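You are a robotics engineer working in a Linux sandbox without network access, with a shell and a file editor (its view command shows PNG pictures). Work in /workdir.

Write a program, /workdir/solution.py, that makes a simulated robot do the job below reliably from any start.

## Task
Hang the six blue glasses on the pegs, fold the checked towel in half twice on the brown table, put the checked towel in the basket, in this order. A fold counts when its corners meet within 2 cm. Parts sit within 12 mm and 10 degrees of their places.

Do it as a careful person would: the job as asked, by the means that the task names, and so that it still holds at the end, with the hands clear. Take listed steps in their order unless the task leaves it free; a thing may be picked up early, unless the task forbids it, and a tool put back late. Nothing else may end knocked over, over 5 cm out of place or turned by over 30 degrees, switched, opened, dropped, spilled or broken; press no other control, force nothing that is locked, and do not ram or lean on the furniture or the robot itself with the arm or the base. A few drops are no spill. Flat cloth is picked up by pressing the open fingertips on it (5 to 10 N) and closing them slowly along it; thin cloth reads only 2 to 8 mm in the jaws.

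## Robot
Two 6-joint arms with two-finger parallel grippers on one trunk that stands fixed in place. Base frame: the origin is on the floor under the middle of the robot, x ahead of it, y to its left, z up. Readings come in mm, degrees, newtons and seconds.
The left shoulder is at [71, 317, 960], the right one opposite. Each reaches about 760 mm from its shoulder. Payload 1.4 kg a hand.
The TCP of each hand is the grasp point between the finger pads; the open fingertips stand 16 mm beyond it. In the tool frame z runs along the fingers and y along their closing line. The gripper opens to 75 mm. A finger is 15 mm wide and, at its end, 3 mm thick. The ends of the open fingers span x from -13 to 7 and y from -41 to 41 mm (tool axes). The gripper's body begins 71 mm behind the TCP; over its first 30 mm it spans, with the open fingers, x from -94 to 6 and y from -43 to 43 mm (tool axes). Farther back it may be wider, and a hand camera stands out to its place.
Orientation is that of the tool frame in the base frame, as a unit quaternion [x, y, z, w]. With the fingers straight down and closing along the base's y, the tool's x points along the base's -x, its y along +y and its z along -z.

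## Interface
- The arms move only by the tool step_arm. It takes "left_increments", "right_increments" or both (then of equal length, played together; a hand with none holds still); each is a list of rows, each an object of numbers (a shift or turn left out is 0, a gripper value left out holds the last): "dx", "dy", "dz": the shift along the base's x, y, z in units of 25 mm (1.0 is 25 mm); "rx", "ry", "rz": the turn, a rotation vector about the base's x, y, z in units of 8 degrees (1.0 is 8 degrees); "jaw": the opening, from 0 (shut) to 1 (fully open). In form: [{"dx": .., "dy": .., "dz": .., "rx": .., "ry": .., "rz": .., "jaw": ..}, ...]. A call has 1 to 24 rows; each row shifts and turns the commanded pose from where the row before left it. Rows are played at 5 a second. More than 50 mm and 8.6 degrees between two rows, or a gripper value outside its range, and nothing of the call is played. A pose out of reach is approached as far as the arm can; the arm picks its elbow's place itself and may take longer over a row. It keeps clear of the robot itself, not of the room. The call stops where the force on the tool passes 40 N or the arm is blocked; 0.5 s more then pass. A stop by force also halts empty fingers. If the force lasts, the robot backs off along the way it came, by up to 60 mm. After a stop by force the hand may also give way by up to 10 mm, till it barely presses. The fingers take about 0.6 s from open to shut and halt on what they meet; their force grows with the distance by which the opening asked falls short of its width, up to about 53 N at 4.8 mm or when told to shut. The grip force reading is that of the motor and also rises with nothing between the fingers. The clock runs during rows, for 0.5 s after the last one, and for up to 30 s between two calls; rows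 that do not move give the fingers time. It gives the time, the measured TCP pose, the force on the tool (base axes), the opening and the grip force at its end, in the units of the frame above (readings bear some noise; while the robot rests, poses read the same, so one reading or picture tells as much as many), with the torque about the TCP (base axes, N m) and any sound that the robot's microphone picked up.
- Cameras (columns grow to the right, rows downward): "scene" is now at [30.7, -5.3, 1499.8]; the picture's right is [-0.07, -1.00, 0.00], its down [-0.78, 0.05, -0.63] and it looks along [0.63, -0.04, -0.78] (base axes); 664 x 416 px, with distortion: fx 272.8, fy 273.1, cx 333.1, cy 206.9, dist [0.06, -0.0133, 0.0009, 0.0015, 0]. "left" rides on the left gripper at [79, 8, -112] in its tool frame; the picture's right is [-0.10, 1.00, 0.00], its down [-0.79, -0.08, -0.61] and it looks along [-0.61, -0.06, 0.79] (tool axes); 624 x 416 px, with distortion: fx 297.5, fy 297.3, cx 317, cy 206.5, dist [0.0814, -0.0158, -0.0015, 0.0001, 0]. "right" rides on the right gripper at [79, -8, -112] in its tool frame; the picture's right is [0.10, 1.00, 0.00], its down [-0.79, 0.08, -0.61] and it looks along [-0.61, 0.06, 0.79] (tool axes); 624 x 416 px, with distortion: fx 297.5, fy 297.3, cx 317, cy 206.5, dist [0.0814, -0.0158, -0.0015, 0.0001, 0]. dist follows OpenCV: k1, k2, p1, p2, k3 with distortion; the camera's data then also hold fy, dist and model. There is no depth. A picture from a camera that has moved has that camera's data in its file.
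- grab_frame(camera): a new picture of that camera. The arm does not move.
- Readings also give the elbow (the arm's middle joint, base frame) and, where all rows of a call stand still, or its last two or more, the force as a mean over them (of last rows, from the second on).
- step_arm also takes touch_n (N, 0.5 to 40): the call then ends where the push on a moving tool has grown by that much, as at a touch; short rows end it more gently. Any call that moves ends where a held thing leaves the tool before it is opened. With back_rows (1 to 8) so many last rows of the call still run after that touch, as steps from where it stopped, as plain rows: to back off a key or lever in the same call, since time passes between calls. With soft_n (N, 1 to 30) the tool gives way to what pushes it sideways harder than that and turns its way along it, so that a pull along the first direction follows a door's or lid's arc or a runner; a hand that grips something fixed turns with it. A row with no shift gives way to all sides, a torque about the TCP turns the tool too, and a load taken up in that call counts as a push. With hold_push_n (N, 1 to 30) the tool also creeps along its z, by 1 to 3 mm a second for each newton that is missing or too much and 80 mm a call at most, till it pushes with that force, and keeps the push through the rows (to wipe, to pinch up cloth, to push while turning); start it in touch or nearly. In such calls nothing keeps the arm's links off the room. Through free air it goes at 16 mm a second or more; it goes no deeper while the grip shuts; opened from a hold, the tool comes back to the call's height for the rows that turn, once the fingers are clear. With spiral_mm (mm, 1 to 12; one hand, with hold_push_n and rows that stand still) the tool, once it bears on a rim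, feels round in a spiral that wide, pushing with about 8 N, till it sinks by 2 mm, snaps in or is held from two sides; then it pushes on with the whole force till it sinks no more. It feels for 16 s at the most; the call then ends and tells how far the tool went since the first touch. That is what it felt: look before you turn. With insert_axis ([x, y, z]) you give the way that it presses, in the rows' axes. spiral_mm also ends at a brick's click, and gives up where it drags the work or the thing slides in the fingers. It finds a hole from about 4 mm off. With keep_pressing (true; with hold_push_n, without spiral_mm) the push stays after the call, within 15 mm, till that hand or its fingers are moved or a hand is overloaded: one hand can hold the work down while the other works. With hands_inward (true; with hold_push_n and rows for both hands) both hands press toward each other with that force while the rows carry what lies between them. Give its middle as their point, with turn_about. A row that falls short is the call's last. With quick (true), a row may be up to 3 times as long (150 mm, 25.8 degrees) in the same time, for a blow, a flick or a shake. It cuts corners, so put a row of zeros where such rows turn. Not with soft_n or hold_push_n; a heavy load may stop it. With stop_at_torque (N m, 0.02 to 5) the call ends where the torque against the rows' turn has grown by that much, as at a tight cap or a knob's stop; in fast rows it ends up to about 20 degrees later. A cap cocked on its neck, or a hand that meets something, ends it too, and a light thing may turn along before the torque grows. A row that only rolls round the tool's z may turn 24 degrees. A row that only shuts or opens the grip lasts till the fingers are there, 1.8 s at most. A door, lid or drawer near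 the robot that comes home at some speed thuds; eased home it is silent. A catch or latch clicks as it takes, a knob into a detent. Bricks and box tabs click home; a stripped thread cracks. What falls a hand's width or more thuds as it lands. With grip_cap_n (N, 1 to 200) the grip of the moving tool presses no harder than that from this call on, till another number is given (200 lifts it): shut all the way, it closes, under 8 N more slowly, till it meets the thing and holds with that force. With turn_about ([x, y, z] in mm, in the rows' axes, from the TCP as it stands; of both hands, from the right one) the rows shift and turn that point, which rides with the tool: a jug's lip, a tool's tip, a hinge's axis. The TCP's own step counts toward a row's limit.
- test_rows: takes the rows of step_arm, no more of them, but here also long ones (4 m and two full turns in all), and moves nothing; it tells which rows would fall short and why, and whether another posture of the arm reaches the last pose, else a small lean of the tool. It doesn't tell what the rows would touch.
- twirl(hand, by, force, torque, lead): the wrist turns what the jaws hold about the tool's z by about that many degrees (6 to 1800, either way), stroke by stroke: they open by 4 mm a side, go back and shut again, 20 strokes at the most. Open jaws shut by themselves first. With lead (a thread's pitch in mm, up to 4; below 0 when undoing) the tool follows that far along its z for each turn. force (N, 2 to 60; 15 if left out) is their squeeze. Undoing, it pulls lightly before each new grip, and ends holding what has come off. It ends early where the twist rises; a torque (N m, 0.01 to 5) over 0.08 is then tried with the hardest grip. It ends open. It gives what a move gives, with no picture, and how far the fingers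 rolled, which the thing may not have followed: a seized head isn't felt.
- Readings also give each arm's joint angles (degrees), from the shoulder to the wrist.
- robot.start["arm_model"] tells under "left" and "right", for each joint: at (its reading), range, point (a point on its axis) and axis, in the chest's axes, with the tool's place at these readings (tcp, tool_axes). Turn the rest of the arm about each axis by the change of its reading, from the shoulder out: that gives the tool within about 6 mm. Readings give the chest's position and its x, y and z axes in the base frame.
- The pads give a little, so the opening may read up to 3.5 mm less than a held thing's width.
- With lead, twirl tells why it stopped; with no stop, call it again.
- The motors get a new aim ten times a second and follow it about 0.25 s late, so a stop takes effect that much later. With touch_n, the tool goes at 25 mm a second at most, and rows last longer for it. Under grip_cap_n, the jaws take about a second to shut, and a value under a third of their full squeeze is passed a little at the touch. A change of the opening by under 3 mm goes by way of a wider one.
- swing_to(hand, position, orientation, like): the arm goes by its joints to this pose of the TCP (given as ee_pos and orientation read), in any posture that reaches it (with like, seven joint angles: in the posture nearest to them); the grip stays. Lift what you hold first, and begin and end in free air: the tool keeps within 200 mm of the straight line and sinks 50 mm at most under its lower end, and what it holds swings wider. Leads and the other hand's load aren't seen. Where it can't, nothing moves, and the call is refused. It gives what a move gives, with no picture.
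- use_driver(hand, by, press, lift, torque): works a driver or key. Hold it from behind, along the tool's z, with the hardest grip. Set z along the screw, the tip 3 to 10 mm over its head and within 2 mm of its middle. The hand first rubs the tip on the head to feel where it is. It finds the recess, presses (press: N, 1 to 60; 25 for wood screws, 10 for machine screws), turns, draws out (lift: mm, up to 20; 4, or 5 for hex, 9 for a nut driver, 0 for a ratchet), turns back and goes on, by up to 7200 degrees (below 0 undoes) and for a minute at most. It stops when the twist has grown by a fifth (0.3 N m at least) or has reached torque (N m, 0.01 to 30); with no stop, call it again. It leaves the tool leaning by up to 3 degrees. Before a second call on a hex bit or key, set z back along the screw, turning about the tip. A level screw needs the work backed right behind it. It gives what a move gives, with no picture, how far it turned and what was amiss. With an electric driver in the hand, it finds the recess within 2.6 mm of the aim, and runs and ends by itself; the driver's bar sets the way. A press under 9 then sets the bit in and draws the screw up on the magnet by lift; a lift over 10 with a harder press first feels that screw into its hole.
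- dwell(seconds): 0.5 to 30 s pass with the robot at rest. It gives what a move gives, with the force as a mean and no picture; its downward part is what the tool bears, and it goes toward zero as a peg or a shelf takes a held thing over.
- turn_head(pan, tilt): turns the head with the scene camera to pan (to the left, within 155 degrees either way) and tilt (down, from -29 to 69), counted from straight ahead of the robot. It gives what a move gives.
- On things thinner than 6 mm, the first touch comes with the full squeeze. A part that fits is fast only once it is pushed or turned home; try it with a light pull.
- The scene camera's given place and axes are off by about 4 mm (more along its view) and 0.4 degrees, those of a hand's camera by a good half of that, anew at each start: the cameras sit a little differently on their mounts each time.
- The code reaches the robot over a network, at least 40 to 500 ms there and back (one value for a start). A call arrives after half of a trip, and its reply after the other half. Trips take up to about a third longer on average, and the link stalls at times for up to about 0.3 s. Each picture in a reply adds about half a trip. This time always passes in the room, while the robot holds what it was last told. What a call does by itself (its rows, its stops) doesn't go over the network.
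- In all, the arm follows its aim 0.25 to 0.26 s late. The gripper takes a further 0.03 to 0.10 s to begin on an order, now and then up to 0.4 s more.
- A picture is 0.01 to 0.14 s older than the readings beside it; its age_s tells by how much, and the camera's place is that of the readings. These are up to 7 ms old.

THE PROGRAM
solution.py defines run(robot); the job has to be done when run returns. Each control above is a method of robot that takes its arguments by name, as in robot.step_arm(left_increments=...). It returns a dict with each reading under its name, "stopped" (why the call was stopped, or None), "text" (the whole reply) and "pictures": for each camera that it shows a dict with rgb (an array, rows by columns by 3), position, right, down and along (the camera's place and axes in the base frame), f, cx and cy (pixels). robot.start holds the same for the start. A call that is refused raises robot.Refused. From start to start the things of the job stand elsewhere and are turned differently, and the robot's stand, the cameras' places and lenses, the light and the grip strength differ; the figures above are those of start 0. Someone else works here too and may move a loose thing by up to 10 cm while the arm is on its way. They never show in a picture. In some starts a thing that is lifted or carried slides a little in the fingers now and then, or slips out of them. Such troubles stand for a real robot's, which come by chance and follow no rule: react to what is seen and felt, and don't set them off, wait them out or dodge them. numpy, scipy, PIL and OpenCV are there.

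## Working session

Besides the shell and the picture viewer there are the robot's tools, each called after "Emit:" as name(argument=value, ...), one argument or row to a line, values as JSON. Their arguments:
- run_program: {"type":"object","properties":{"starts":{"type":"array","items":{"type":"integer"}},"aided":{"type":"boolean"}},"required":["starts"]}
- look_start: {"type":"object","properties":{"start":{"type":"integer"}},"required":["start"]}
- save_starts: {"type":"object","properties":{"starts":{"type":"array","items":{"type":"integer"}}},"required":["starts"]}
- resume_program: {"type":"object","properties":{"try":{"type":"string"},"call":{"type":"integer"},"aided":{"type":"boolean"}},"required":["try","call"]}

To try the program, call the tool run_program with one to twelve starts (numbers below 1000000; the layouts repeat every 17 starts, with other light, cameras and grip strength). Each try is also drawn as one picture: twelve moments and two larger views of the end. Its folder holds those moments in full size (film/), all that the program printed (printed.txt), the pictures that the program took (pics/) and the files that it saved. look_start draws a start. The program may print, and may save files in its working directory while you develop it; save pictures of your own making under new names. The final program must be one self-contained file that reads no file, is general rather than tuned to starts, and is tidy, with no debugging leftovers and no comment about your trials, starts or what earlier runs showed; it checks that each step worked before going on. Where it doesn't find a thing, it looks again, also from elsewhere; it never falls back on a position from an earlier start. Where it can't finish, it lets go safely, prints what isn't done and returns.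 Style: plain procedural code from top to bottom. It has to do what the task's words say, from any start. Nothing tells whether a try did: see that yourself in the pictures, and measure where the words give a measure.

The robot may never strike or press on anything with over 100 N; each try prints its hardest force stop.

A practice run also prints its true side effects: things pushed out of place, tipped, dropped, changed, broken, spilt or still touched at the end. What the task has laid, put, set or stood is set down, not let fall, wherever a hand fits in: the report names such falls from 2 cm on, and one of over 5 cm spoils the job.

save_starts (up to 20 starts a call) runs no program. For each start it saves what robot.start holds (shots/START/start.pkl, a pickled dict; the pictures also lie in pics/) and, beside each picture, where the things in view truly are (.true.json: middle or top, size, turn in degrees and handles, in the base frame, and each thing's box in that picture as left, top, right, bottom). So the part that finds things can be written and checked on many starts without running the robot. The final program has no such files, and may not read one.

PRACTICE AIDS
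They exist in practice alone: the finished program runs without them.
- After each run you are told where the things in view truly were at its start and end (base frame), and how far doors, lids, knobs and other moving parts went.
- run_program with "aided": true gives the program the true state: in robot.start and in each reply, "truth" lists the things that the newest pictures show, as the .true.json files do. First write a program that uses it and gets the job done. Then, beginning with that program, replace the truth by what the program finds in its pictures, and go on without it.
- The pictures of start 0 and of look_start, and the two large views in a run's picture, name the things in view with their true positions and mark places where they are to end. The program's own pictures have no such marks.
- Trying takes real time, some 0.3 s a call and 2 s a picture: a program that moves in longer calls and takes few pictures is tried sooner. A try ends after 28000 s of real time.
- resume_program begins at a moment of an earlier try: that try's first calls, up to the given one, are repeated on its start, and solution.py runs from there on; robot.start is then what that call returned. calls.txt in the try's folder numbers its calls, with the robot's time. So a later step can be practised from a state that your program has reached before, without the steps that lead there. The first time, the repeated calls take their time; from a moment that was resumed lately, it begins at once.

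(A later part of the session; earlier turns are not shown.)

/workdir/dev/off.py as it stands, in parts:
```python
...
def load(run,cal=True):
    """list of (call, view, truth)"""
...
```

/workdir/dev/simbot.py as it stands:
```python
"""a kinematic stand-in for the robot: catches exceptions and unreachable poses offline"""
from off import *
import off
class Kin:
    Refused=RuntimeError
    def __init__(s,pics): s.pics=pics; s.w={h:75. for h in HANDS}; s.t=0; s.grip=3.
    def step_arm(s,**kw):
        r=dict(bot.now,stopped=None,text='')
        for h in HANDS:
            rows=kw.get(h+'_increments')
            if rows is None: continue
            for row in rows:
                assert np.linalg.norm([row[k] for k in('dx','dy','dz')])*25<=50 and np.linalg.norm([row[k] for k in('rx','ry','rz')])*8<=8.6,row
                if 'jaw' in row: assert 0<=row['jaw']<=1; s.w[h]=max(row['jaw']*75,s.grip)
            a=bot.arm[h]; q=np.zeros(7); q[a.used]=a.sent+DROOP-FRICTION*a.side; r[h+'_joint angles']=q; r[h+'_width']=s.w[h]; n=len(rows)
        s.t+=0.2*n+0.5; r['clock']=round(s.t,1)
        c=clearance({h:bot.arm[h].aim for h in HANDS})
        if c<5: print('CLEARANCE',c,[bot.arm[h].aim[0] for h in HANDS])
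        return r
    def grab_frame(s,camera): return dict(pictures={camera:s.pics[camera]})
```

```bash
cd /workdir/dev; cat parts/p5_towel_hold.py parts/z_dbg.py
```

```text
# ---------------------------------------------------------------- taking hold of the towel

PRESS = 7.0                                     # newtons on the fingertips while they pinch
OPENING = 40.0                                  # of the fingers before a pinch
FINGER_MIDDLE = np.array([-6.0, 0.0, 0.0])      # middle of the fingers' ends, from the fingertips
SIDES = {"left": 1, "right": -1}


def see_towel():
    """The towel in a new picture of the scene camera, with the hands out of the way."""
    park()
    view = look("scene")
    choose_site(view)
    return towel_map(view, on_site(150), 345, 1.5)


def finger_room(pose, opening, tray=False):
    """The gap between a hand and the hung glasses, the basket's wall, the table and, if asked, the tray."""
    posts = [(*foot[:2], 28, PLATE + 95) for foot in pegs(bot.stands[-1])]
    posts += [(x, y, 3, z) for x, y, z in rim(bot.basket, BASKET, TABLE + BASKET[2])]
    posts += [(x, y, 4, z) for x, y, z in rim(bot.tray, TRAY, TABLE + TRAY[2]) if tray]
    return hand_gap(pose, opening, posts)


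def finger_pose(point, z, R):
    return at(point, z) - R @ FINGER_MIDDLE * (1, 1, 0), R


def backed(pose):
    return pose[0] - 90 * pose[1][:, 2], pose[1]


def can_pinch(hand, point, R, opening):
    pose = finger_pose(point, TABLE, R)
    return reaches(hand, pose) and reaches(hand, backed(pose)) and finger_room(pose, opening) > 0


def pinch_ways(hand, point, closing, opening=OPENING, askew=90):
    """Ways to pinch at point, as (cost, axes); the jaws should close along the given line."""
    ways = []
    for angle in range(0, 360, 15):
        azimuth = heading(closing) - 90 + angle
        yaw = wrap(azimuth - bearing(hand, point))
        if abs(yaw) > 112 or abs(wrap(angle, 180)) > askew:
            continue
        for tilts in ((0, 5, 10, 15, -8, -15), (22, 30), (38, 45, 50)):
            tilt = next((tilt for tilt in tilts if can_pinch(hand, point, tool(azimuth, tilt), opening)), None)
            if tilt is not None:
                cost = (wrap(angle, 180) / 50) ** 2 + (tilt / 45) ** 2 + (yaw / 130) ** 2
                ways.append((cost, tool(azimuth, tilt)))
    return sorted(ways, key=lambda way: way[0])


def pairs_of_poses(points, ways):
    """Poses of both hands at their points that keep the arms clear of each other, cheapest first."""
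    for two in sorted(itertools.product(*ways.values()), key=lambda two: two[0][0] + two[1][0])[:150]:
        poses = {hand: finger_pose(points[hand], TABLE, R) for hand, (_, R) in zip(ways, two)}
        if clearance(poses) > 22 and clearance({hand: backed(pose) for hand, pose in poses.items()}) > 20:
            yield poses


def move_through(*stages, **options):
    travel({hand: [stage[hand] for stage in stages] for hand in stages[0]}, **options)


def lifted(poses, by):
    return {hand: raised(pose, by) for hand, pose in poses.items()}


def aims(hands):
    return {hand: bot.arm[hand].aim for hand in hands}


def come_over(poses, jaws, rest=0):
    routes = {}
    for hand, pose in poses.items():
        p, R = backed(pose)
        routes[hand] = [leaned(hand, at(p, 890), R) if bot.arm[hand].aim[0][2] > 880 else (p, R), (p, R)]
    travel(routes, step=44, jaws=jaws, rest=rest)


def hover_over(poses, opening=OPENING, half=130):
    """Bring the open hands over their poses on the table, and look."""
    come_over(poses, {hand: opening for hand in poses}, rest=2)
    return {hand: towel_map(look(hand), p[:2], half, 1.0) for hand, (p, R) in poses.items()}


def slide_jaws(shifts, opening, press, rows=8):
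    """Open or close the fingers while the hands shift along the table."""
    shares = np.r_[np.arange(1, rows + 1) / rows, 1]
    paths = {}
    for hand, (p, R) in aims(shifts).items():
        paths[hand] = [(p + at(shifts[hand], 0) * share, R @ turn([0, 0, 0.1 * (row % 2)]))
                       for row, share in enumerate(shares)]
    follow(paths, push={hand: -UP * press for hand in shifts},
           jaws={hand: np.clip(width(hand) + (opening - width(hand)) * shares, 0, FULL_JAW) for hand in shifts})


def bear_down(poses, press):
    move_through(lifted(poses, 45), lifted(poses, 16), step=20, rest=2)
    settle(poses, within=3.5, tries=1)
    move_through(poses, step=6)
    follow({hand: [pose] * 3 for hand, pose in poses.items()}, push={hand: -UP * press for hand in poses})


def pinch(poses, shifts=None, press=PRESS):
    """Press the open fingertips on the cloth, close them slowly and lift it a little."""
    bear_down(poses, press)
    for hand in poses: bot.spy and look(hand)  #DBG
    slide_jaws(shifts or {hand: np.zeros(2) for hand in poses}, 0, press)
    follow({hand: [raised(pose, by) for by in (0, 0, 3, 8, 16, 24, 24)] for hand, pose in aims(poses).items()})
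    for hand in poses: bot.spy and look(hand)  #DBG
    dbg("PINCH", {hand: width(hand) for hand in poses})  #DBG
    if not all(map(holds, poses)):
        raise Miss("the fingers did not catch the towel")


def holds(hand):
    return 0.5 < width(hand) < 25


def withdraw(hands):
    """Take the open fingers up off the cloth."""
    move_through(lifted(aims(hands), 36), {hand: leaned(hand, *raised(pose, 90)) for hand, pose in aims(hands).items()},
                 step=18)


def let_go(hands, opening=40):
    set_jaws({hand: opening for hand in hands}, rows=4)
    withdraw(hands)


def abreast(out, height, span, axes):
    """Poses of the hands side by side, span apart, over the site; no nearer than the arms can fold."""
    for more in (0, 20, 40, 60, 80):
        poses = {hand: leaned(hand, *finger_pose(on_site(out + more, SIDES[hand] * span / 2), TABLE + height, R))
                 for hand, R in axes.items()}
        if out + more > 40 or all(reaches(hand, pose) for hand, pose in poses.items()):
            break
    return poses


# ---------------------------------------------------------------- spreading the towel

RUN_UP = 75.0                   # how far a towel is dragged while it is laid out, which rolls out tucked hems
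HANG, HANG_OUT = 385.0, 50.0    # how high and how far out on the site the towel hangs freely


def place_near(towel, point, across, aside):
    """Where to pinch near a point of the outline; the fingers close across the edge, or along a narrow tip."""
    place = SimpleNamespace(depth=7, on_hem=True, edge=point, inward=across, square=False)
    for tip in tips(towel):
        if dist(tip.at, point) < 14 and abs(tip.angle - 90) < 20 and tip.blunt < 10:
            place.inward, hem = sorted(tip.edges, key=lambda edge: -edge @ across)
            if place.inward @ across > 0.8 and hem @ aside < 0:
                place.at, place.square = tip.at + 30 * place.inward + 17 * hem, tip.blunt < 6 and tip.stray < 1.2
                return place
    near = towel.mask & (np.linalg.norm(towel.grid - point, axis=2) < 55)
    inward = unit(towel.grid[near].mean(0) - point)
    angle = 360 * near.sum() * towel.cell ** 2 / (np.pi * 55 ** 2)
    place.at = point + inward * np.interp(angle, (90, 150), (34, 26))
    place.inward = across if angle > 70 and inward @ across > 0.5 else inward
    return place


def edge_pairs(towel):
    """The ends of the towel's straightest edges. The edge that trailed when it was laid is a hem, and comes first."""
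    frame, line = frame_of(towel), outline(towel)[0]
    lengthwise = abs(frame.along @ bot.site.out) > 0.85 and frame.long > 315 and frame.filled > 0.83
    angles = np.arange(-180, 180, 3)
    depths = toward(bot.site.yaw + angles).T @ line.T
    merits = np.exp((depths.min(1)[:, None] - depths) / 25).sum(1)
    merits *= np.maximum(1 - ((np.abs(angles) - 90 * lengthwise) / 100) ** 2, 0.1)
    best = np.flatnonzero(merits == ndi.maximum_filter1d(merits, 17, mode="wrap"))
    smooth = line[[all(dist(point, hold) > 85 for hold in bot.bunched) for point in line]]
    for angle in angles[best[np.argsort(-merits[best])]]:
        across, along = toward(bot.site.yaw + angle), toward(bot.site.yaw + angle + 90)
        for points in (smooth, line) if len(smooth) else (line,):
            a, b = (points[(points @ (side * along - across)).argmax()] for side in (1, -1))
            if dist(a, b) > 185:
                yield [place_near(towel, a, across, along), place_near(towel, b, across, -along)]
                break


def outer_places(towel):
    """The tips and the outermost places of the outline."""
    line = outline(towel)[0]
    found = [(tip.at, tip.inward, tip.angle < 100) for tip in tips(towel)]
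    for angle in heading(frame_of(towel).along) + np.array([0, 180, 45, 135, 225, 315, 90, 270]):
        point = line[(line @ toward(angle)).argmax()]
        if all(dist(point, other[0]) > 25 for other in found):
            found.append((point, -toward(angle), False))
    return [SimpleNamespace(at=point + inward * (36 if pointed else 16), inward=inward, on_hem=False, edge=point,
                            square=False, depth=4 if pointed else -2) for point, inward, pointed in found]


def outer_pairs(towel):
    pairs = [pair for pair in itertools.combinations(outer_places(towel), 2) if dist(pair[0].at, pair[1].at) > 120]
    return sorted(pairs, key=lambda pair: -dist(pair[0].edge, pair[1].edge))[:5]


def pinch_shifts(places, poses):
    """How the hands shift while they pinch a hem, so that the part of it between them stays put."""
    shifts = {}
    for hand, (_, R) in poses.items():
        closing, toward_other = unit(R[:2, 1]), unit(sum(place.at - places[hand].at for place in places.values()))
        shifts[hand] = closing * (closing @ toward_other) * OPENING / 2 * places[hand].on_hem
    return shifts


def plan_lift(poses, on_hem):
    """Stages that take both hands from the table to hang side by side, and the axes they carry with."""
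    def feasible(stage):
        return clearance(stage) > 18 and all(reaches(hand, pose) and finger_room(pose, 0) > 6 for hand, pose in stage.items())

    a, b = (poses[hand][0] for hand in HANDS)
    span, swing = max(dist(a, b) - 8, 0 if on_hem else 185), wrap(bot.site.yaw + 90 - heading(a - b))
    start, end = (a + b) / 2, at(on_site(HANG_OUT), TABLE + HANG)
    twists = {hand: np.clip(bearing(hand, p) + wrap(heading(R[:, 1]) - 90 - bearing(hand, p)) + swing - bot.site.yaw, -90, 90)
              for hand, (p, R) in poses.items()}
    for kept, lean in itertools.product((1, 0.5, 0), (0, 14, 28)):
        axes = {hand: turn(at(bot.site.out, 0) * -SIDES[hand] * lean) @ tool(bot.site.yaw + twists[hand] * kept, 0)
                for hand in HANDS}
        if not all(feasible(abreast(*place, span, axes)) for place in ((-RUN_UP, SHORT), (SHORT - 30, 25))):
            continue
        for rises in ((0.12, 0.35, 0.6, 0.8, 1), (0.07, 0.1, 0.2, 0.5, 1)):
            stages = []
            for share, rise in zip((0, 0.25, 0.5, 0.75, 1), rises):
                middle = start + (end - start) * (share, share, rise)
                half = at(toward(heading(a - b) + swing * share), 0) * span / 2
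                stages.append({hand: leaned(hand, middle + SIDES[hand] * half, blend(poses[hand], (end, axes[hand]), share)[1])
                               for hand in HANDS})
            if all(map(feasible, stages)):
                dbg("lift: span", span, "swing", swing, "twists", np.round(list(twists.values())), "kept", kept, "lean", lean)  #DBG
                return stages, axes
    return None


def choose_pair(towel):
    """Two places to lift the towel by, the hands' poses there and the way up; None if no pair will do."""
    pairs = list(edge_pairs(towel))[:4] if frame_of(towel).area > 0.3 else []
    for _, pair in enumerate(pairs + outer_pairs(towel)):
        pair = sorted(pair, key=lambda place: -place.at[1])
        for places in [pair, pair[::-1]] if pair[0].at[1] - pair[1].at[1] < 90 else [pair]:
            places = dict(zip(HANDS, places))
            ways = {hand: pinch_ways(hand, place.at, place.inward)[:18] for hand, place in places.items()}
            for poses in itertools.islice(pairs_of_poses({hand: place.at for hand, place in places.items()}, ways), 4):
                shifts = pinch_shifts(places, poses)
                shut = {hand: (p + at(shifts[hand], 0), R) for hand, (p, R) in poses.items()}
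                plan = clearance(shut) > 16 and plan_lift(shut, pair[0].on_hem)
                if plan:
                    dbg("chosen", _)  #DBG
                    return places, poses, plan
    return None


def choose_one(towel):
    """One place to lift the towel by, and the pose of a hand there."""
    for place in bot.dice.permutation(outer_places(towel)):
        for hand in HANDS if place.at[1] > 0 else HANDS[::-1]:
            for _, R in pinch_ways(hand, place.at, place.inward):
                return {hand: place}, {hand: finger_pose(place.at, TABLE, R)}, None
    raise Trouble("the towel is out of reach")


def pinch_middle(towel, place, closing):
    """Where to put the fingers, near the chosen place, so that both bear on the cloth."""
    cloth = towel.mask | (towel.unknown & ((towel.grid - place.at) @ place.inward > 5))
    depth = (ndi.distance_transform_edt(cloth) - ndi.distance_transform_edt(~cloth)) * towel.cell
    middles = plan_grid(place.at, 40, 2.0).reshape(-1, 2)
    offsets = middles - place.at
    cost = np.linalg.norm(offsets, axis=1) + 0.6 * offsets @ place.inward
    for side, edge in itertools.product((-1, 1), (-5, 5)):
        fingers = middles + side * closing * (OPENING / 2 + 2) + edge * np.array([closing[1], -closing[0]])
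        cost += 2 * np.maximum(place.depth - on_map(towel, depth, fingers), 0) + 2 * np.maximum(bot.edge + 14 - fingers[:, 0], 0)
    dbg("middle", place.at, middles[cost.argmin()] - place.at, "cost", cost.min())  #DBG
    if cost.min() > 90:
        raise Miss("the towel is not where it was")
    return middles[cost.argmin()]


def take_hold(places, poses):
    """Pinch the chosen places, after a look from close by."""
    for hand, towel in hover_over(poses).items():
        R = poses[hand][1]
        poses[hand] = finger_pose(pinch_middle(towel, places[hand], unit(R[:2, 1])), TABLE, R)
        dbg("TRY", hand, "askew", wrap(heading(R[:, 1]) - heading(places[hand].inward), 180), "tilt", np.degrees(np.arccos(min(1, -R[2, 2]))))  #DBG
    pinch(poses, pinch_shifts(places, poses))


def stretch(span, axes):
    """Part the hands till the towel between them is taut. Gives their span."""
    first = span
    while span < 440 and all(map(holds, HANDS)):
        gap = dist(*(pose[0] for pose in aims(HANDS).values())) - dist(where("left")[0], where("right")[0])
        dbg("stretch", span, gap)  #DBG
        if gap > 11:
            return max(span - gap - 6, first - 10)
        span += 28
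        move_through(abreast(HANG_OUT, HANG, span, axes), step=10, rest=2)
    return first


def hanging_length(span, axes):
    """Let the end of the hanging towel down on the table, and see how much of it comes to lie there."""
    out, height = HANG_OUT + 175, 210
    move_through(abreast(out, height, span, axes), step=30, rest=2)
    line = outline(towel_map(look("scene"), on_site(150), 300, 2.0))[0]
    if not len(line):
        raise Miss("the towel is not to be seen")
    length = np.clip(height + out - ((line - bot.site.hem) @ bot.site.out).min(), 150, 400)
    dbg("LENGTH", length)  #DBG
    move_through(abreast(HANG_OUT, length + 40, span, axes), step=36)
    return length


def lay_out(length, span, axes):
    """Lay the hanging towel out away from the robot and let it go. What finds no room piles up at the far end."""
    far = min(length - 5, min(bot.edge + 410, 660) - bot.site.hem[0])
    move_through(abreast(-RUN_UP, length + 25, span, axes), step=30, rest=2)
    move_through(abreast(0.3 * length + 45, 0.7 * length, span, axes),
                 abreast(far - 25, max(60, 1.05 * length + 80 - 1.15 * far), span, axes),
                 abreast(far, 22, span, axes), step=22, rest=1)
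    bot.bunched = [p[:2] for p, _ in aims(axes).values()]
    let_go(axes)


def lay_out_by_one(hand):
    """Lay the towel out from side to side, toward the hand's own side."""
    p, R = bot.arm[hand].aim
    go(hand, leaned(hand, at(p, max(p[2], 900)), R), *[
        leaned(hand, at(on_site(out, SIDES[hand] * left), TABLE + height), tool(bot.site.yaw, 0))
        for out, left, height in ((40, -40, 390), (70, -130, 350), (110, 20, 200), (120, 165, 24))], step=26, rest=1)
    let_go([hand])


def recover():
    """After a miss: lay down what a hand still holds, and clear the table."""
    try:
        carrying = [hand for hand in HANDS if holds(hand) and where(hand)[0][2] > TABLE + 60]
        for hand in carrying[:1]:
            other = HANDS[hand == "left"]
            set_jaws({other: OPENING})
            park([other])
            lay_out_by_one(hand)
    except Miss:
        pass
    try:
        set_jaws({hand: OPENING for hand in HANDS}, rows=5)
        withdraw([hand for hand in HANDS if where(hand)[0][2] < 860] or HANDS)
    except Miss:
        pass
    park()


def spread_once(towel, by_one):
    """Lift the towel by two places, or by one, and lay it out."""
    places, poses, plan = (not by_one and choose_pair(towel)) or choose_one(towel)
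    take_hold(places, poses)
    bot.bunched = []
    if not plan:
        return lay_out_by_one(*poses)
    stages, axes = plan
    move_through(*stages, step=28, rest=2)
    span = stretch(dist(*(pose[0] for pose in stages[-1].values())), axes)
    by_corners = all(place.square for place in places.values()) and span > LONG - 60
    lay_out(SHORT - 22 if by_corners else hanging_length(span, axes), span, axes)


def stroke(hand, ends, across):
    """Hold the towel down with one hand, and stroke the pleats out along its hem with the other."""
    other = HANDS[hand == "left"]
    outward, opening = unit(ends[hand] - ends[other]), bot.stroke_opening
    start = ends[hand] - outward * min(115, dist(*ends.values()) - 190) + across * (26 + opening / 3)
    spots = {hand: start, other: start - outward * 165}
    ways = {hand: pinch_ways(hand, start, across if opening else outward, opening, 15),
            other: pinch_ways(other, spots[other], outward, 0)}
    poses = next(pairs_of_poses(spots, {side: ways[side] for side in HANDS}), None)
    if not poses:
        return
    p, R = poses[hand]
    path = [(p + at(outward, 0) * step, R) for step in np.arange(0, dist(start, ends[hand]) + 75, 12)]
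    path = list(itertools.takewhile(
        lambda pose: reaches(hand, pose) and finger_room(pose, opening, tray=True) > 0, path))
    dbg("STROKE", hand, opening, start, "length", 12 * len(path), "to go", dist(start, ends[hand]))  #DBG
    if len(path) > 4:
        come_over(poses, {hand: opening, other: 0})
        bear_down(poses, 4.0)
        follow({hand: path, other: [poses[other]] * len(path)}, push={hand: -UP * 4.0, other: -UP * 11.0})
        withdraw(HANDS)


def smooth_hem(towel):
    """Stroke out the ends of the near hem that are not clean corners. Tells whether any was."""
    pair = next(edge_pairs(towel), None)
    if not pair or frame_of(towel).area < 0.5:
        return False
    ends = {hand: place.edge for hand, place in zip(HANDS, pair)}
    along, length = unit(ends["left"] - ends["right"]), dist(*ends.values())
    hands = [hand for hand, place in zip(HANDS, pair) if not place.square]
    if not hands and min(abs(length - LONG), abs(length - SHORT)) > 12:
        hands = HANDS
    if along @ bot.site.left < 0.8 or length < 250:
        return False
    for hand in hands:
        stroke(hand, ends, np.array([along[1], -along[0]]))
    return bool(hands)

# ---- development only
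import time, pickle
np.set_printoptions(precision=1, suppress=True, linewidth=200)
DBG=SimpleNamespace(log=[],t0=time.time(),calls=0,file=None,truth={},echo=False,pics=0)
def dbg(*a):
    s=' '.join(str(np.round(x,2) if isinstance(x,float) else x) for x in a)
    if DBG.echo: print(s)
    if DBG.file: DBG.file.write(s+'\n'); DBG.file.flush()
def dbg_call(targets):
    r=bot.now
    extra=[l[:150] for l in r['text'].split('\n') if 'reach' in l or 'sound' in l or 'heard' in l or 'thud' in l or 'clear' in l]
    s=f"   [{DBG.calls}] t={r['clock']} real={time.time()-DBG.t0:.0f} {r['stopped'] or ''} {' '.join(extra)}"
    for h in targets:
        p,R=where(h); a=bot.arm[h]
        s+=f" {h[0]}:{p} off{p-a.aim[0]} rot{turn_between(a.aim[1],R)} held{a.sent+DROOP-joints(h)} F{r[h+'_contact_force']} w{r[h+'_width']}/{r[h+'_finger_force']}"
    dbg(s)
def truth(name): return DBG.truth.get(name)
def dbg_save(name,img): cv2.imwrite(f'dbg_{DBG.calls:03d}_{name}.png',img)
class Proxy:
    def __init__(s,r):
        s.r=r; s.start=r.start; s.Refused=r.Refused; s.keep('start',{},r.start)
    def keep(s,name,kw,r):
        gl=[t for t in r.get('truth') or [] if t['name']=='blue glass']
        for t in r.get('truth') or []: DBG.truth[t['name']]=t
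        if gl: DBG.truth['glasses']=gl
        rec={k:v for k,v in r.items() if k not in('pictures','text')}
        rec['pictures']={c:dict(p,rgb=cv2.imencode('.png',p['rgb'])[1]) for c,p in (r.get('pictures') or {}).items()}
        cal={h:(a.errors.copy(),a.side.copy(),a.sent.copy(),a.goal.copy()) for h,a in bot.arm.items()} if hasattr(bot,'arm') else None
        DBG.log.append(dict(call=DBG.calls,name=name,kw=kw,r=rec,cal=cal,head=getattr(bot,'head_error',None)))
    def __getattr__(s,name):
        def f(**kw):
            r=getattr(s.r,name)(**kw); DBG.calls+=1; s.keep(name,kw,r)
            if name=='grab_frame':
                t=[t for t in r.get('truth') or [] if t['name']=='checked towel']
                dbg(f"   [{DBG.calls}] look {kw['camera']}",*([np.array(t[0]['own_corners']).astype(int).tolist(),t[0]['lies_open'],t[0]['top_z']] if t else []))
            return r
        return f
def dbg_mark(name,**extra):
    keep={k:v for k,v in vars(bot).items() if k not in('robot','views','first_scene')}
    pickle.dump((DBG.calls,keep,DBG.truth,extra),open(f'mark_{name}.pkl','wb')); dbg('MARK',name,'call',DBG.calls)
def dbg_resume(robot,run,name):
    DBG.calls,keep,DBG.truth,extra=pickle.load(open(f'/workdir/runs/{run}/mark_{name}.pkl','rb'))
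    vars(bot).update(keep); bot.robot=robot; return extra
def dbg_restore(robot,run,call):
    dbg_resume(robot,run,'glasses'); DBG.calls=call
    e=[e for e in pickle.load(open(f'/workdir/runs/{run}/log.pkl','rb')) if e['call']<=call]
    bot.now=[x['r'] for x in e if 'clock' in x['r']][-1]
    for h,a in bot.arm.items():
        a.errors,a.side,a.sent,a.goal=e[-1]['cal'][h]; a.aim=forward(h,a.goal)[:2]; a.push=np.zeros(3)
_run=run
def run(robot):
    DBG.file=open('log.txt','w'); DBG.t0=time.time()
    try: _run(Proxy(robot))
    except Exception as e:
        import traceback; dbg('CRASH',traceback.format_exc()); print('CRASH',repr(e)[:100])
    finally:
        dbg('END real',time.time()-DBG.t0); pickle.dump(DBG.log,open('log.pkl','wb'))
```

```bash
cd /workdir/dev; cat e_lib.py e13.py e15.py
```

```text
# ---- fold experiments
def pick(*options): return options[bot.dice.integers(len(options))]
def true_corners(): return np.array(truth('checked towel')['own_corners'])
def tilt_of(R): return np.degrees(np.arccos(min(1,-R[2,2])))
def score(label):
    t=truth('checked towel')
    if t:
        c=true_corners(); d=lambda i,j:round(dist(c[i],c[j]))
        dbg('SCORE',label,'t',bot.now['clock'],'03',d(0,3),'12',d(1,2),'01',d(0,1),'32',d(3,2),'02',d(0,2),'13',d(1,3),'open',t['lies_open'],'top',t['top_z'])
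def edge_line(towel,point,outward,half,within=25):
    """The straight piece of outline near point that faces outward."""
    line,seen=outline(towel); side=np.array([outward[1],-outward[0]]); loc=(line-point)@np.c_[side,outward]
    pts=line[(np.abs(loc[:,0])<half)&(np.abs(loc[:,1])<within)&seen]
    if len(pts)<half*.6: raise Miss('an edge of the towel is not to be seen')
    return fit_line(pts[np.argsort(pts@side)])
def crossing(a,b): return a[0]+a[1]*np.linalg.solve(np.c_[a[1],-b[1]],b[0]-a[0])[0]
def hem_axes(corners):
    along=unit(corners['left']-corners['right']); return along,np.array([along[1],-along[0]])
def near_corners(towel):
    f=frame_of(towel); dbg('frame',f.long,f.short,'area',f.area,'filled',f.filled,heading(f.across))
    if f.area<0.7 or abs(f.long-LONG-5)>25 or f.across[0]<0.9: return None
    line=outline(towel)[0]; out={}
    try:
        near=edge_line(towel,f.middle-f.across*f.short/2,-f.across,140,45)
        for h in HANDS:
            side=edge_line(towel,f.middle-f.across*(f.short/2-110)+f.along*SIDES[h]*f.long/2,f.along*SIDES[h],70,45)
            c=crossing(near,side); ear=np.linalg.norm(line-c,axis=1).min(); skew=np.degrees(np.arcsin(near[1]@side[1]))
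            dbg('corner',h,c,'ear',ear,'skew',skew,'stray',near[2],side[2])
            if ear<14 and abs(skew)<9 and max(near[2],side[2])<3: out[h]=c
    except Miss: return None
    if len(out)==2 and abs(dist(*out.values())-LONG)<16: return out
def spread_towel(rounds):
    for k in range(rounds):
        try:
            towel=see_towel(); score('seen')
            corners=near_corners(towel)
            if corners: return corners
            spread_once(towel,False)
        except Miss as miss:
            dbg('MISS',miss); recover()
    raise Trouble('the towel does not lie open')
def both_poses(spots,closing,opening,askew=0):
    poses=next(itertools.chain.from_iterable(pairs_of_poses(spots,{h:pinch_ways(h,spots[h],closing,opening,0) or pinch_ways(h,spots[h],closing,opening,a) for h in HANDS}) for a in (0,askew)),None)
    if not poses: raise Miss('no room')
    dbg('tilts',[round(tilt_of(R)) for _,R in poses.values()],[round(heading(R[:,1])-90) for _,R in poses.values()])
    return poses
def fold_middles(corners):
    opening,bias=pick(30,40),pick(0,8); dbg('VARIANT fold1',opening,'bias',bias)
    along,out=hem_axes(corners); depth=20
    spots={h:corners[h]+out*SHORT/2-SIDES[h]*along*depth for h in HANDS}
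    poses=both_poses(spots,out,opening,15); seen=hover_over(poses,opening,240)
    for h in HANDS:
        inward=-SIDES[h]*along
        near=edge_line(seen[h],corners[h]+inward*70,-out,45); side=edge_line(seen[h],corners[h]+out*100,-inward,75)
        c=crossing(near,side); dbg('close',h,c-corners[h],'truth',min((t[:2]-c for t in true_corners()),key=np.linalg.norm) if truth('checked towel') else None)
        spots[h]=c+side[1]*np.sign(side[1]@out)*(SHORT/2-bias)+inward*(depth-3)
    pinch({h:finger_pose(spots[h],TABLE,poses[h][1]) for h in HANDS})
    span=dist(*spots.values())-4; L=(SHORT-opening)/2
    axes={h:turn([0,0,bot.site.yaw-heading(out)])@R for h,(_,R) in poses.items()}
    go2=lambda *P,**k:move_through(*[abreast(*p,span,axes) for p in P],**k)
    move_through(lifted(aims(HANDS),50),abreast(SHORT/2,L+45,span,axes),step=20,rest=1)
    go2((170,L+15),(130,.55*L),(10,.55*L),(-10,L+30),(-30,L+15),step=20,rest=2)
    go2((70,.62*L),(150,32),(170,12),step=14,rest=2)
    let_go(HANDS,30)
def pairs_true(f):
    """for each hand: (bottom, top) corner"""
    c=true_corners(); P=sorted(([0,3],[1,2]),key=lambda p:-c[p[0],1])
    return {h:sorted((c[i] for i in p),key=lambda q:bot.lower@[int(np.allclose(q,x)) for x in c]) for h,p in zip(HANDS,P)}
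def strip_views(f):
    poses={h:leaned(h,at(f.middle+SIDES[h]*f.along*150+f.across*10,TABLE+110),tool(heading(f.across),0)) for h in HANDS}
    travel({h:[leaned(h,at(p,max(890,p[2])),R),(p,R)] if bot.arm[h].aim[0][2]>880 else [(p,R)] for h,(p,R) in poses.items()},step=44,jaws={h:0 for h in HANDS},rest=2)
    return {h:towel_map(look(h),poses[h][0][:2],200,1.0) for h in HANDS}
def nudge(f):
    P=pairs_true(f); D={h:(P[h][0]-P[h][1])[:2] for h in HANDS}; dbg('offsets',D)
    if not 7<max(map(np.linalg.norm,D.values()))<60: return False
    press,gain=pick(2,4),1.1; spots={}; shifts={}
    for h in HANDS:
        back=30 if D[h]@f.across<4 else 85
        spots[h]=P[h][1][:2]+f.across*back-SIDES[h]*f.along*28
        shifts[h]=gain*((D[h]@f.across)*f.across+(sum(D.values())@f.along/2)*f.along*(1-back/200))
    dbg('VARIANT nudge',press,shifts)
    poses=both_poses(spots,f.along,0,45); poses={h:raised(p,2) for h,p in poses.items()}
    move_through(lifted(poses,70),step=40); bear_down(poses,press); a={h:where(h)[0] for h in HANDS}
    slide_jaws(shifts,0,press); dbg('moved',{h:where(h)[0]-a[h] for h in HANDS}); withdraw(HANDS)
    return True
def end_of(towel,point,outward,size):
    """The middle of the end of a strip near point, and the way it faces."""
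    side=np.array([outward[1],-outward[0]]); end=edge_line(towel,point,outward,size/2-20,50)
    sides=[edge_line(towel,point-outward*50+k*side*size/2,k*side,32,45) for k in (-1,1)]
    c=[crossing(end,s) for s in sides]; way=unit(sum(s[1]*np.sign(s[1]@outward) for s in sides))
    dbg('end',np.mean(c,0)-point,'width',dist(*c),'turn',heading(way)-heading(outward),'stray',end[2],[round(s[2],1) for s in sides])
    return np.mean(c,0),way
def scoop(h,point,outward,size,opening,press=PRESS):
    ways=pinch_ways(h,point-outward*(opening/2-8),outward,opening,0); R=ways[0][1]; dbg('scoop tilt',tilt_of(R),'az',heading(R[:,1])-90)
    seen=hover_over({h:finger_pose(point-outward*(opening/2-8),TABLE,R)},opening,200)[h]
    point,way=end_of(seen,point,outward,size)
    pinch({h:finger_pose(point-outward*(opening/2-8),TABLE,R)},{h:-outward*opening/2},press)
    p,R1=where(h); grip=(p+R1@FINGER_MIDDLE)[:2]-point; dbg('grip',grip@np.c_[outward,[outward[1],-outward[0]]])
    return R
def unscoop(h,outward,opening,press):
    slide_jaws({h:outward*opening/2},opening,press); bot.spy and look(h); withdraw([h]); bot.spy and look(h)
def fold_end(f,how):
    opening=pick(36,46); hold=opening-8
    can=lambda h:pinch_ways(h,f.middle+SIDES[h]*f.along*(f.long/2-opening/2+6),f.along,opening,0)
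    order=HANDS[::-1] if how=='hang' or f.middle[1]<0 else HANDS
    h=next((h for h in order if can(h)),None)
    if h is None: raise Miss('no hand')
    outward=SIDES[h]*f.along; press=pick(0,0,2); dbg('VARIANT fold2',how,h,opening,'press',press)
    E=f.middle+outward*(f.long/2-3); R=scoop(h,E,outward,140,opening); L=LONG-hold
    def above(s,height,R1=None): return leaned(h,*finger_pose(E-outward*s,TABLE+height,R if R1 is None else R1))
    if how=='hang':
        go(h,above(70,100),above(130,250),above(130,L+25),above(10,L+20),step=24,rest=3); look('scene')
        go(h,above(100,.8*L),above(220,190),above(285,130),above(235,150),step=18,rest=2); look('scene')
        E,way=end_of(towel_map(look(h),E-outward*80,220,1.0),E-outward*35,outward,140)
        R=turn([0,0,heading(way)-heading(outward)])@R; outward=way
        go(h,above(150,135),above(85,85),above(hold+8,40),above(hold,22),step=14,rest=2); settle([h],within=3,tries=1)
        go(h,above(hold,8 if not press else 3),step=6,rest=1); look(h); unscoop(h,outward,opening,press)
    else:
        go(h,above(80,70),above(140,120),above(190,135),step=16,rest=2); look('scene')
        try: E2,way=end_of(towel_map(look(h),E-outward*280,220,1.0),E-outward*LONG,-outward,140)
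        except Miss: E2,way=E-outward*LONG,-outward
        E=E2-way*LONG; outward=-way; far=LONG-hold
        go(h,above(250,115),above(far-35,60),above(far,22),step=14,rest=2); settle([h],within=3,tries=1); dbg('tilt',tilt_of(bot.arm[h].aim[1]))
        go(h,above(far,9),step=6,rest=1); look(h); unscoop(h,way,opening,0)
def lay_sideways(poses,f,L):
    def above(left,height):
        return {h:leaned(h,at(p[:2]+f.along*left,TABLE+height),R) for h,(p,R) in poses.items()}
    move_through(above(0,L*.6),above(15,L+35),above(L/2+45,L+15),step=20,rest=1); look('scene')
    move_through(above(-10,.62*L),above(-L/2,38),above(-L/2-20,14),step=14,rest=2)
    for h in poses: look(h)
def fold_two(f):
    opening=36; dbg('VARIANT fold2 two')
    for order in (1,-1):
        way={h:f.across*SIDES[h]*order for h in HANDS}
        spots={h:f.middle+way[h]*(70+8-opening/2) for h in HANDS}
        W={h:pinch_ways(h,spots[h],f.across,opening,30) for h in HANDS}
        poses=next((P for P in pairs_of_poses(spots,W) if all(clearance({h:leaned(h,at(p[:2]+f.along*l-way[h]*opening/2,TABLE+z),R) for h,(p,R) in P.items()})>12 for l,z in((135,190),(0,210),(-10,110),(-110,14),(-110,104)))),None)
        if poses: break
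    else: dbg('no room for two'); return fold_end(f,pick('hang','over'))
    dbg('tilts',[round(tilt_of(R)) for _,R in poses.values()],[round(heading(R[:,1])-90) for _,R in poses.values()])
    seen=hover_over(poses,opening)
    for h in HANDS:
        e=edge_line(seen[h],f.middle+way[h]*70,way[h],50)[0]; poses[h]=finger_pose(spots[h]+way[h]*((e-f.middle)@way[h]-70),TABLE,poses[h][1])
    pinch(poses,{h:-way[h]*opening/2 for h in HANDS})
    lay_sideways(aims(HANDS),f,f.long/2-8); slide_jaws({h:way[h]*opening/2 for h in HANDS},opening,0); withdraw(HANDS); look('left')
def into_basket(towel):
    f=frame_of(towel); h='right'; opening=pick(44,56); hold=opening-8; dbg('VARIANT basket',opening,f.long,f.short,f.filled)
    along,out=(f.along,f.across) if abs(f.along[1])>0.7 else (f.across*np.sign(f.across[1]),f.along*np.sign(f.along[0]))
    half=np.abs((f.corners-f.middle)@np.c_[along,out]).max(0)
    if not pinch_ways(h,f.middle-along*(half[0]-opening/2+5),along,opening,0): raise Miss('no way')
    R=scoop(h,f.middle-along*(half[0]-3),-along,140,opening); L=188-hold
    yaw=-90+wrap(bot.basket[2],90); way=toward(yaw); R1=turn([0,0,yaw-heading(-along)])@R
    end=bot.basket[:2]+way*(100-hold)
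    def above(back,height): return leaned(h,*finger_pose(end-way*back,TABLE+height,R1))
    p=bot.arm[h].aim[0]
    go(h,leaned(h,at(p[:2]+along*30,TABLE+90),R),leaned(h,at(p[:2]+along*70,TABLE+L+85),R),above(L,L+85),step=20,rest=2); look('scene')
    go(h,above(L+15,L+22),above(.45*L,.66*L),above(15,42),above(0,16),step=14,rest=2); look(h)
    unscoop(h,way,opening,0)
def skip_glasses():
    bot.stands=[]; v=look('scene'); loose,_=glass_scene(v); P=np.array(loose)[:,:2]; _,d,_=fit_line(P)
    bot.edge,bot.tray=find_edge(v),np.r_[P.mean(0),wrap(heading(d)-90,180)]; dbg('tray',bot.tray); bot.tray_seen=bot.tray[:2]
    seen=bot.stands[-1]; azimuth=bearing('left',seen)
    go('left',leaned('left',at(seen[:2]-135*toward(azimuth),905),tool(azimuth,28)),step=44,rest=2); look('left')
def after_open(corners):
    c=true_corners(); bot.lower=(c[:,0]<np.median(c[:,0]))*1.0
    fold_middles(corners)
    towel=see_towel(); score('fold1'); f=frame_of(towel); dbg('strip',f.long,f.short,f.filled)
    if f.short>185: return
    for _ in range(2):
        strip_views(f)
        if not nudge(f): break
    strip_views(f); dbg('offsets',{h:(p[0]-p[1])[:2] for h,p in pairs_true(f).items()})
    towel=see_towel(); score('nudged'); f=frame_of(towel); dbg_mark('folded'); after_fold(f)
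def after_fold(f):
    how=pick('hang','hang','over','two')
    fold_two(f) if how=='two' else fold_end(f,how)
    towel=see_towel(); score('fold2'); dbg_mark('twice')
    if frame_of(towel).long<240: into_basket(towel); park(); look('scene'); score('basket')
def strip_corners(towel):
    """For each end of the strip (1 left, -1 right), its loose near corner and its spine corner."""
    f=frame_of(towel); out={}
    for end in (1,-1):
        tip=edge_line(towel,f.middle+end*f.along*f.long/2,end*f.along,45,40)
        out[end]=[crossing(tip,edge_line(towel,f.middle+end*f.along*(f.long/2-75)+k*f.across*f.short/2,k*f.across,50,40)) for k in (-1,1)]
    return out
def plan_over(C,opening,ends=(-1,1),nears=HANDS):
    plans=[]
    for end,near in itertools.product(ends,nears):
        far=HANDS[near=='left']; (a,b),(c,d)=C[end],C[-end]; outward=unit(a+b-c-d); across=unit(b-a+d-c)
        spots={near:a-outward*(opening/2-9)+across*26,far:b-outward*16-across*6}
        goals={near:c+outward*(opening-9)+across*26,far:d+outward*20-across*20}
        W={near:pinch_ways(near,spots[near],outward,opening,30),far:pinch_ways(far,spots[far],across,28,45)}
        for P in pairs_of_poses(spots,{h:W[h] for h in HANDS}):
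            S=[{h:leaned(h,*finger_pose(spots[h]+(goals[h]-spots[h])*s,TABLE+z,P[h][1])) for h in HANDS} for s,z in ((.25,90),(.5,130),(.75,90),(1,12),(1.12,12),(1.12,100))]
            cl=[round(clearance(s)) for s in S]; ok=[all(reaches(h,s[h]) for h in HANDS) for s in S]
            if min(cl)>12 and all(ok):
                cost=sum(c_ for h in HANDS for c_,R in W[h] if R is P[h][1])
                dbg('plan',end,near,{h[0]:(round(heading(R[:,1])-90),round(tilt_of(R)),round(tilt_of(S[3][h][1]))) for h,(p,R) in P.items()},cl,cost)
                plans.append((cost,end,near,P)); break
        else: dbg('plan',end,near,'none',[len(w) for w in W.values()])
    return min(plans,key=lambda p:p[0])[1:] if plans else None
def over_one(towel,h,end,opening=44,at_=0.42,sweep=55):
    C=strip_corners(towel); (a,b),(c,d)=C[end],C[-end]; outward=unit(a+b-c-d); hold=opening-9
    E=a+(b-a)*at_; G=c+(d-c)*at_; dbg('corners',a,b,c,d)
    R=pinch_ways(h,E-outward*(opening/2-9),outward,opening,15)[0][1]; closing=unit(R[:2,1]); closing*=np.sign(closing@outward)
    seen=hover_over({h:finger_pose(E-outward*(opening/2-9),TABLE,R)},opening,200)[h]
    p=edge_line(seen,E,outward,45)[0]; dbg('edge',(p-E)@outward); E=E+outward*((p-E)@outward)
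    pinch({h:finger_pose(E-outward*(opening/2-9),TABLE,R)},{h:-closing*opening/2})
    S=E-outward*hold; G=G+outward*(hold+12)
    def above(s,z,more=0): return leaned(h,*finger_pose(S+(G-S)*s-outward*more,TABLE+z,R))
    go(h,above(.22,72),above(.5,125),step=16,rest=2)
    go(h,above(.8,80),above(1,28),step=14,rest=2); settle([h],within=3,tries=1)
    go(h,above(1,12),step=6,rest=1)
    set_jaws({h:26},rows=4)
    go(h,above(1,9,sweep),step=6,rest=1)
    withdraw([h]); look(h)

def to_basket(towel,end,opening=50):
    """end: 1 = hold the spine (left side), -1 = hold the open end"""
    f=frame_of(towel); h='right'; hold=opening-9; outward=end*f.along; dbg('pad',f.long,f.short,f.filled)
    E=edge_line(towel,f.middle+outward*f.long/2,outward,45)[0]
    R=pinch_ways(h,E-outward*(opening/2-9),outward,opening,30)[0][1]; closing=unit(R[:2,1]); closing*=np.sign(closing@outward)
    seen=hover_over({h:finger_pose(E-outward*(opening/2-9),TABLE,R)},opening,200)[h]
    p=edge_line(seen,E,outward,45)[0]; dbg('edge',(p-E)@outward); E=E+outward*((p-E)@outward)
    pinch({h:finger_pose(E-outward*(opening/2-9),TABLE,R)},{h:-closing*opening/2})
    L=188-hold; yaw=90*end+wrap(bot.basket[2],90); way=toward(yaw); R1=turn([0,0,yaw-heading(outward)])@R
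    last=bot.basket[:2]+way*(94-hold)
    def above(back,height): return leaned(h,*finger_pose(last-way*back,TABLE+height,R1))
    p=bot.arm[h].aim[0]
    go(h,leaned(h,at(p[:2]-outward*25,TABLE+90),R),leaned(h,at(p[:2]-outward*70,TABLE+L+90),R),step=18,rest=1); look('scene'); look(h)
    go(h,above(L,L+90),step=24,rest=2); look('scene')
    go(h,above(L+20,L+30),above(.5*L,.72*L),step=14,rest=1); look('scene'); look(h)
    go(h,above(15,48),above(0,20),step=14,rest=2); look(h)
    slide_jaws({h:way*opening/2},opening,0); look(h); withdraw([h]); look(h)
def run(robot):
    dbg_resume(robot,'014_start123','folded'); bot.spy=False
    over_one(see_towel(),'left',1); towel=see_towel(); score('fold2'); dbg_mark('twice'); bot.spy=True
    to_basket(towel,1); park(); look('scene'); score('basket')
    go('right',leaned('right',at(bot.basket,TABLE+130),tool(0,0)),step=44,rest=2,jaw=75); look('right')
def strip_end(towel,point,outward,across):
    """The loose corner of the strip's end whose middle lies near point."""
    end=edge_line(towel,point,outward,45,40); side=edge_line(towel,point-outward*60-across*70,-across,40,35)
    return crossing(end,side)
def scoop2(h,E,outward,R,opening,press):
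    closing=unit(R[:2,1]); closing*=np.sign(closing@outward)
    R=turn(np.cross(UP,at(closing,0))*2)@R
    pinch({h:finger_pose(E-closing*(opening/2-9),TABLE,R)},{h:-closing*opening/2},press)
def fold_over(towel,h,end,opening=44,inset=50,sweep=45,press=10):
    C=strip_corners(towel); (a,b),(c,d)=C[end],C[-end]; outward=unit(a+b-c-d); across=unit(b-a+d-c); hold=opening-9
    E=a+across*inset; dbg('corners',a,b,c,d)
    R=next(pinch_ways(h,E-outward*(opening/2-9),outward,opening,k) for k in (0,15,30) if pinch_ways(h,E-outward*(opening/2-9),outward,opening,k))[0][1]
    dbg('az',heading(R[:,1])-90,'tilt',tilt_of(R))
    seen=hover_over({h:finger_pose(E-outward*(opening/2-9),TABLE,R)},opening,200)[h]
    try: a1=strip_end(seen,(a+b)/2,outward,across); dbg('close',a1-a); E=E+a1-a
    except Miss: dbg('no close')
    scoop2(h,E,outward,R,opening,press)
    S=E-outward*hold; G=c+across*inset+outward*(hold+12)
    def above(s,z,more=0): return leaned(h,*finger_pose(S+(G-S)*s-outward*more,TABLE+z,R))
    go(h,above(.22,72),above(.5,125),step=16,rest=2)
    try: c1=strip_end(towel_map(look(h),c,200,1.0),(c+d)/2,-outward,across); dbg('mid',c1-c); G=G+c1-c
    except Miss: dbg('no mid')
    go(h,above(.8,80),above(1,28),step=14,rest=2); settle([h],within=3,tries=1)
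    go(h,above(1,12),step=6,rest=1); look(h)
    set_jaws({h:22},rows=4)
    go(h,above(1,9,sweep),step=6,rest=1)
    withdraw([h]); look(h)
def to_basket(towel,end,opening=50,press=10):
    f=frame_of(towel); h='right'; hold=opening-9; outward=end*f.along; dbg('pad',f.long,f.short,f.filled)
    E=edge_line(towel,f.middle+outward*f.long/2,outward,45)[0]
    R=pinch_ways(h,E-outward*(opening/2-9),outward,opening,15)[0][1]
    seen=hover_over({h:finger_pose(E-outward*(opening/2-9),TABLE,R)},opening,200)[h]
    p=edge_line(seen,E,outward,45)[0]; dbg('edge',(p-E)@outward); E=E+outward*((p-E)@outward)
    scoop2(h,E,outward,R,opening,press)
    L=188-hold; yaw=90*end+wrap(bot.basket[2],90); way=toward(yaw); R1=turn([0,0,yaw-heading(outward)])@R
    last=bot.basket[:2]+way*(108-hold)
    def above(back,height): return leaned(h,*finger_pose(last-way*back,TABLE+height,R1))
    p=bot.arm[h].aim[0]
    if end==1:
        go(h,leaned(h,at(p[:2]-outward*25,TABLE+90),R),leaned(h,at(p[:2]-outward*70,TABLE+L+90),R),step=18,rest=1); look(h)
        go(h,above(L+20,L+90),above(L+25,L+25),above(.6*L,.72*L),step=18,rest=1); look(h)
    else:
        go(h,leaned(h,at(p[:2]+outward*20,TABLE+50),R),above(260,70),above(200,90),step=16,rest=1); look(h)
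        go(h,above(110,85),step=14,rest=1); look(h)
    go(h,above(15,48),above(0,20),step=14,rest=2); look(h)
    slide_jaws({h:way*opening/4},opening/2,0); withdraw([h])
def run(robot):
    dbg_resume(robot,'014_start123','folded'); bot.spy=False
    fold_over(see_towel(),'left',1); towel=see_towel(); score('fold2'); dbg_mark('twice')
    to_basket(towel,1)
    go('right',leaned('right',at(bot.basket,TABLE+130),tool(0,0)),step=44,rest=2,jaw=75); look('right'); score('basket')
```

```bash
cd /workdir/dev; cat t_v.py t_z.py t_dry.py off.py sum.sh; ls ../runs | tail -12; grep -v "^   \[.*t=" ../runs/023*/log.txt; cat ../runs/023*/printed.txt | tail; ls ../runs/023*/
```

```text
import sys
from off import *
ims=[];labs=[]
cols=int(sys.argv[1])
for a in sys.argv[2:]:
    run,c=a.split(':'); want=set()
    for x in c.split(','):
        lo,hi=(x.split('-')*2)[:2] if '-' in x else (x,x); want|=set(range(int(lo),int(hi)+1))
    for v in load(run):
        if v['call'] in want:
            im=bgr(v)[:,:624].copy(); t=v['truth'].get('checked towel')
            for i,c in enumerate(t['own_corners'] if t else []):
                p=project(v,np.array(c)).astype(int); cv2.circle(im,tuple(p.tolist()),4,(255,255,0)); cv2.putText(im,str(i),tuple((p+4).tolist()),0,.6,(255,255,0))
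            ims.append(im); labs.append(f"{run[9:]} {v['call']} {v['name']}")
mont(ims,'m1.png',cols,min(1,1560/624/cols),labs)
import sys
from off import *
ims=[];labs=[]
cols=int(sys.argv[1]); x0,y0,x1,y1=map(int,sys.argv[2].split(','))
for a in sys.argv[3:]:
    run,c=a.split(':'); want=set()
    for x in c.split(','):
        lo,hi=(x.split('-')*2)[:2] if '-' in x else (x,x); want|=set(range(int(lo),int(hi)+1))
    for v in load(run):
        if v['call'] in want and v['name']!='scene':
            im=(255*(bgr(v)[y0:y1,x0:x1]/255.)**0.7).astype(np.uint8); k=1560/cols/(x1-x0)
            ims.append(cv2.resize(im,None,fx=k,fy=k,interpolation=cv2.INTER_CUBIC)); labs.append(f"{run[9:]} {v['call']} {v['name']}")
mont(ims,'m1.png',cols,1,labs)
import build,sys
_src=build.source; build.source=lambda *a,**k:_src(sys.argv[1])
exec(open('simbot.py').read().replace('from off import *','exec(open("off.py").read())'))
dbg_call=lambda t:None
def dry(run,call,f):
    global look
    V=[v for v in load(run) if v['call']>=call]; sc=[v for v in V if v['name']=='scene'][0]
    dbg_restore(Kin({}),run,call); bot.spy=False; bot.bunched=[]
    _l=look; look=lambda c:dict(sc,name='scene'); t=time.time()
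    try: f()
    except Miss as m: print('MISS',m)
    look=_l; print('cpu %.1f robot %.0f'%(time.time()-t,bot.robot.t))
exec(sys.argv[2])
"""offline: load the current code and the logs"""
import build,sys,pickle,glob,os
from mont import mont
exec(compile(build.source(),'sol','exec'))
DBG.echo=True
class Fake:
    def __init__(s,start): s.start=start
    def grab_frame(s,camera): return dict(pictures={camera:s.pic})
def fake_look(now,cam,pic):
    bot.now=now; bot.robot.pic=pic; return look(cam)
def load(run,cal=True):
    """list of (call, view, truth)"""
    L=pickle.load(open(f'/workdir/runs/{run}/log.pkl','rb'))
    st=L[0]['r']
    if 'arm_model' not in st: st=pickle.load(open('/workdir/shots/3/start.pkl','rb'))
    connect(Fake(st)); now=st; out=[]
    for e in L:
        if 'clock' in e['r']: now=e['r']
        if e['name']=='grab_frame':
            if e['cal']:
                for h in HANDS: bot.arm[h].errors,bot.arm[h].side=e['cal'][h][:2]
                bot.head_error=e['head']
            for cam,p in e['r']['pictures'].items():
                v=fake_look(now,cam,dict(p,rgb=cv2.imdecode(p['rgb'],1))); v['call']=e['call']; v['truth']={t['name']:t for t in e['r'].get('truth') or []}; v['all']=e['r'].get('truth') or []; v['now']=now
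                out.append(v)
    return out
def bgr(v): return cv2.cvtColor(v['rgb'],cv2.COLOR_RGB2BGR).copy()
for d in /workdir/runs/$1_start*; do echo -n "${d##*start}: "; sed -n '/MARK glasses/,$p' $d/log.txt | grep -E 'VARIANT|PINCH|MISS|SCORE|chosen|CRASH|Error' | sed -E "s/SCORE (seen|last).*open ([0-9.]*).*/[\2]/; s/VARIANT //; s/PINCH //; s/'left': /L/; s/'right': /R/; s/chosen ([0-9]*).*/m\1/; s/; the commanded.*//; s/stopped in row//; s/SCORE //; s/ t [0-9.]*//" | cut -c1-110 | tr '\n' ' '; echo; done
014_start132
014_start133
014_start135
015_start136
016_start123
017_start135
018_start123
019_start123
020_start123
021_start123
022_start123
023_start123
   [162] look scene [[399, 140, 751], [399, -235, 757], [387, -239, 763], [400, 135, 758]] 0.5 765.0
basket [ 426.4 -401.1   -2.2] 0.73
site 257.0 [314.6 -45. ] -2 11.47
corners [384.5 140.1] [525.3 129.6] [ 372.8 -242.5] [ 514.1 -232.6]
az -1.76 tilt 0.0
   [164] look left [[399, 140, 751], [399, -235, 757], [387, -239, 763], [400, 135, 758]] 0.5 765.0
close [-1.6 -1.9]
PINCH {'left': 3.1}
   [171] look left [[415, -20, 890], [397, -231, 757], [384, -232, 759], [402, -33, 903]] 0.31 903.0
mid [-2.2 -1.1]
   [174] look left [[420, -171, 769], [395, -232, 754], [383, -232, 760], [402, -175, 787]] 0.24 794.0
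   [178] look left [[402, -248, 778], [388, -234, 751], [383, -234, 753], [385, -249, 751]] 0.27 778.0
   [181] look scene [[402, -248, 778], [388, -234, 751], [383, -234, 753], [385, -249, 751]] 0.27 778.0
basket [ 426.1 -399.6   -0.8] 0.73
site 257.0 [308. -50.] 0 7.86
SCORE fold2 t 399.5 03 32 12 5 01 33 32 15 02 34 13 15 open 0.27 top 778.0
MARK twice call 181
pad 193.76 152.77 0.93
   [183] look right [[402, -248, 778], [388, -234, 751], [383, -234, 753], [385, -249, 751]] 0.27 778.0
edge 0.32
PINCH {'right': 3.9}
   [190] look right [[400, -205, 828], [426, -145, 815], [391, -181, 835], [410, -186, 815]] 0.07 1017.0
   [193] look right [[363, -505, 771], [383, -475, 755], [352, -466, 755], [368, -508, 755]] 0.16 876.0
   [195] look right [[372, -479, 769], [390, -464, 755], [356, -455, 755], [372, -483, 755]] 0.23 799.0
   [199] look right [[372, -480, 769], [389, -464, 755], [356, -455, 755], [372, -484, 755]] 0.25 791.0
SCORE basket t 440.6 03 15 12 34 01 27 32 33 02 33 13 26 open 0.25 top 791.0
END real 353.05
calls.txt
film
film.png
log.pkl
log.txt
mark_twice.pkl
pics
printed.txt
solution.py
```

```bash
cd /workdir/dev; python3 t_v.py 2 023_start123:171,174,178,183,190,193,195,199 >/dev/null; python3 -c "
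import pickle
L=pickle.load(open('/workdir/runs/023_start123/log.pkl','rb'))
for e in L[::-1]:
    t=[t for t in e['r'].get('truth') or [] if 'towel' in t['name'] or 'basket' in t['name']]
    if t: print(t); break
"
```

```text
[{'name': 'checked towel', 'centre': [433.0, -384.0, 761.0], 'corners': [[503.0, -481.0, 758.0], [501.0, -313.0, 778.0], [371.0, -298.0, 768.0], [372.0, -484.0, 755.0]], 'top_z': 791.0, 'own_corners': [[372.0, -480.0, 769.0], [389.0, -464.0, 755.0], [356.0, -455.0, 755.0], [372.0, -484.0, 755.0]], 'lies_open': 0.25}, {'name': 'towel basket', 'top': [441.0, -409.0, 754.0], 'size': [252.0, 272.0], 'yaw': -89.0}, {'name': 'basket', 'centre': [441.0, -409.0, 775.0], 'size': [260.0, 280.0, 50.0], 'yaw': -89.0, 'tilt': 0, 'foot_top_z': [750.0, 800.0]}]
```

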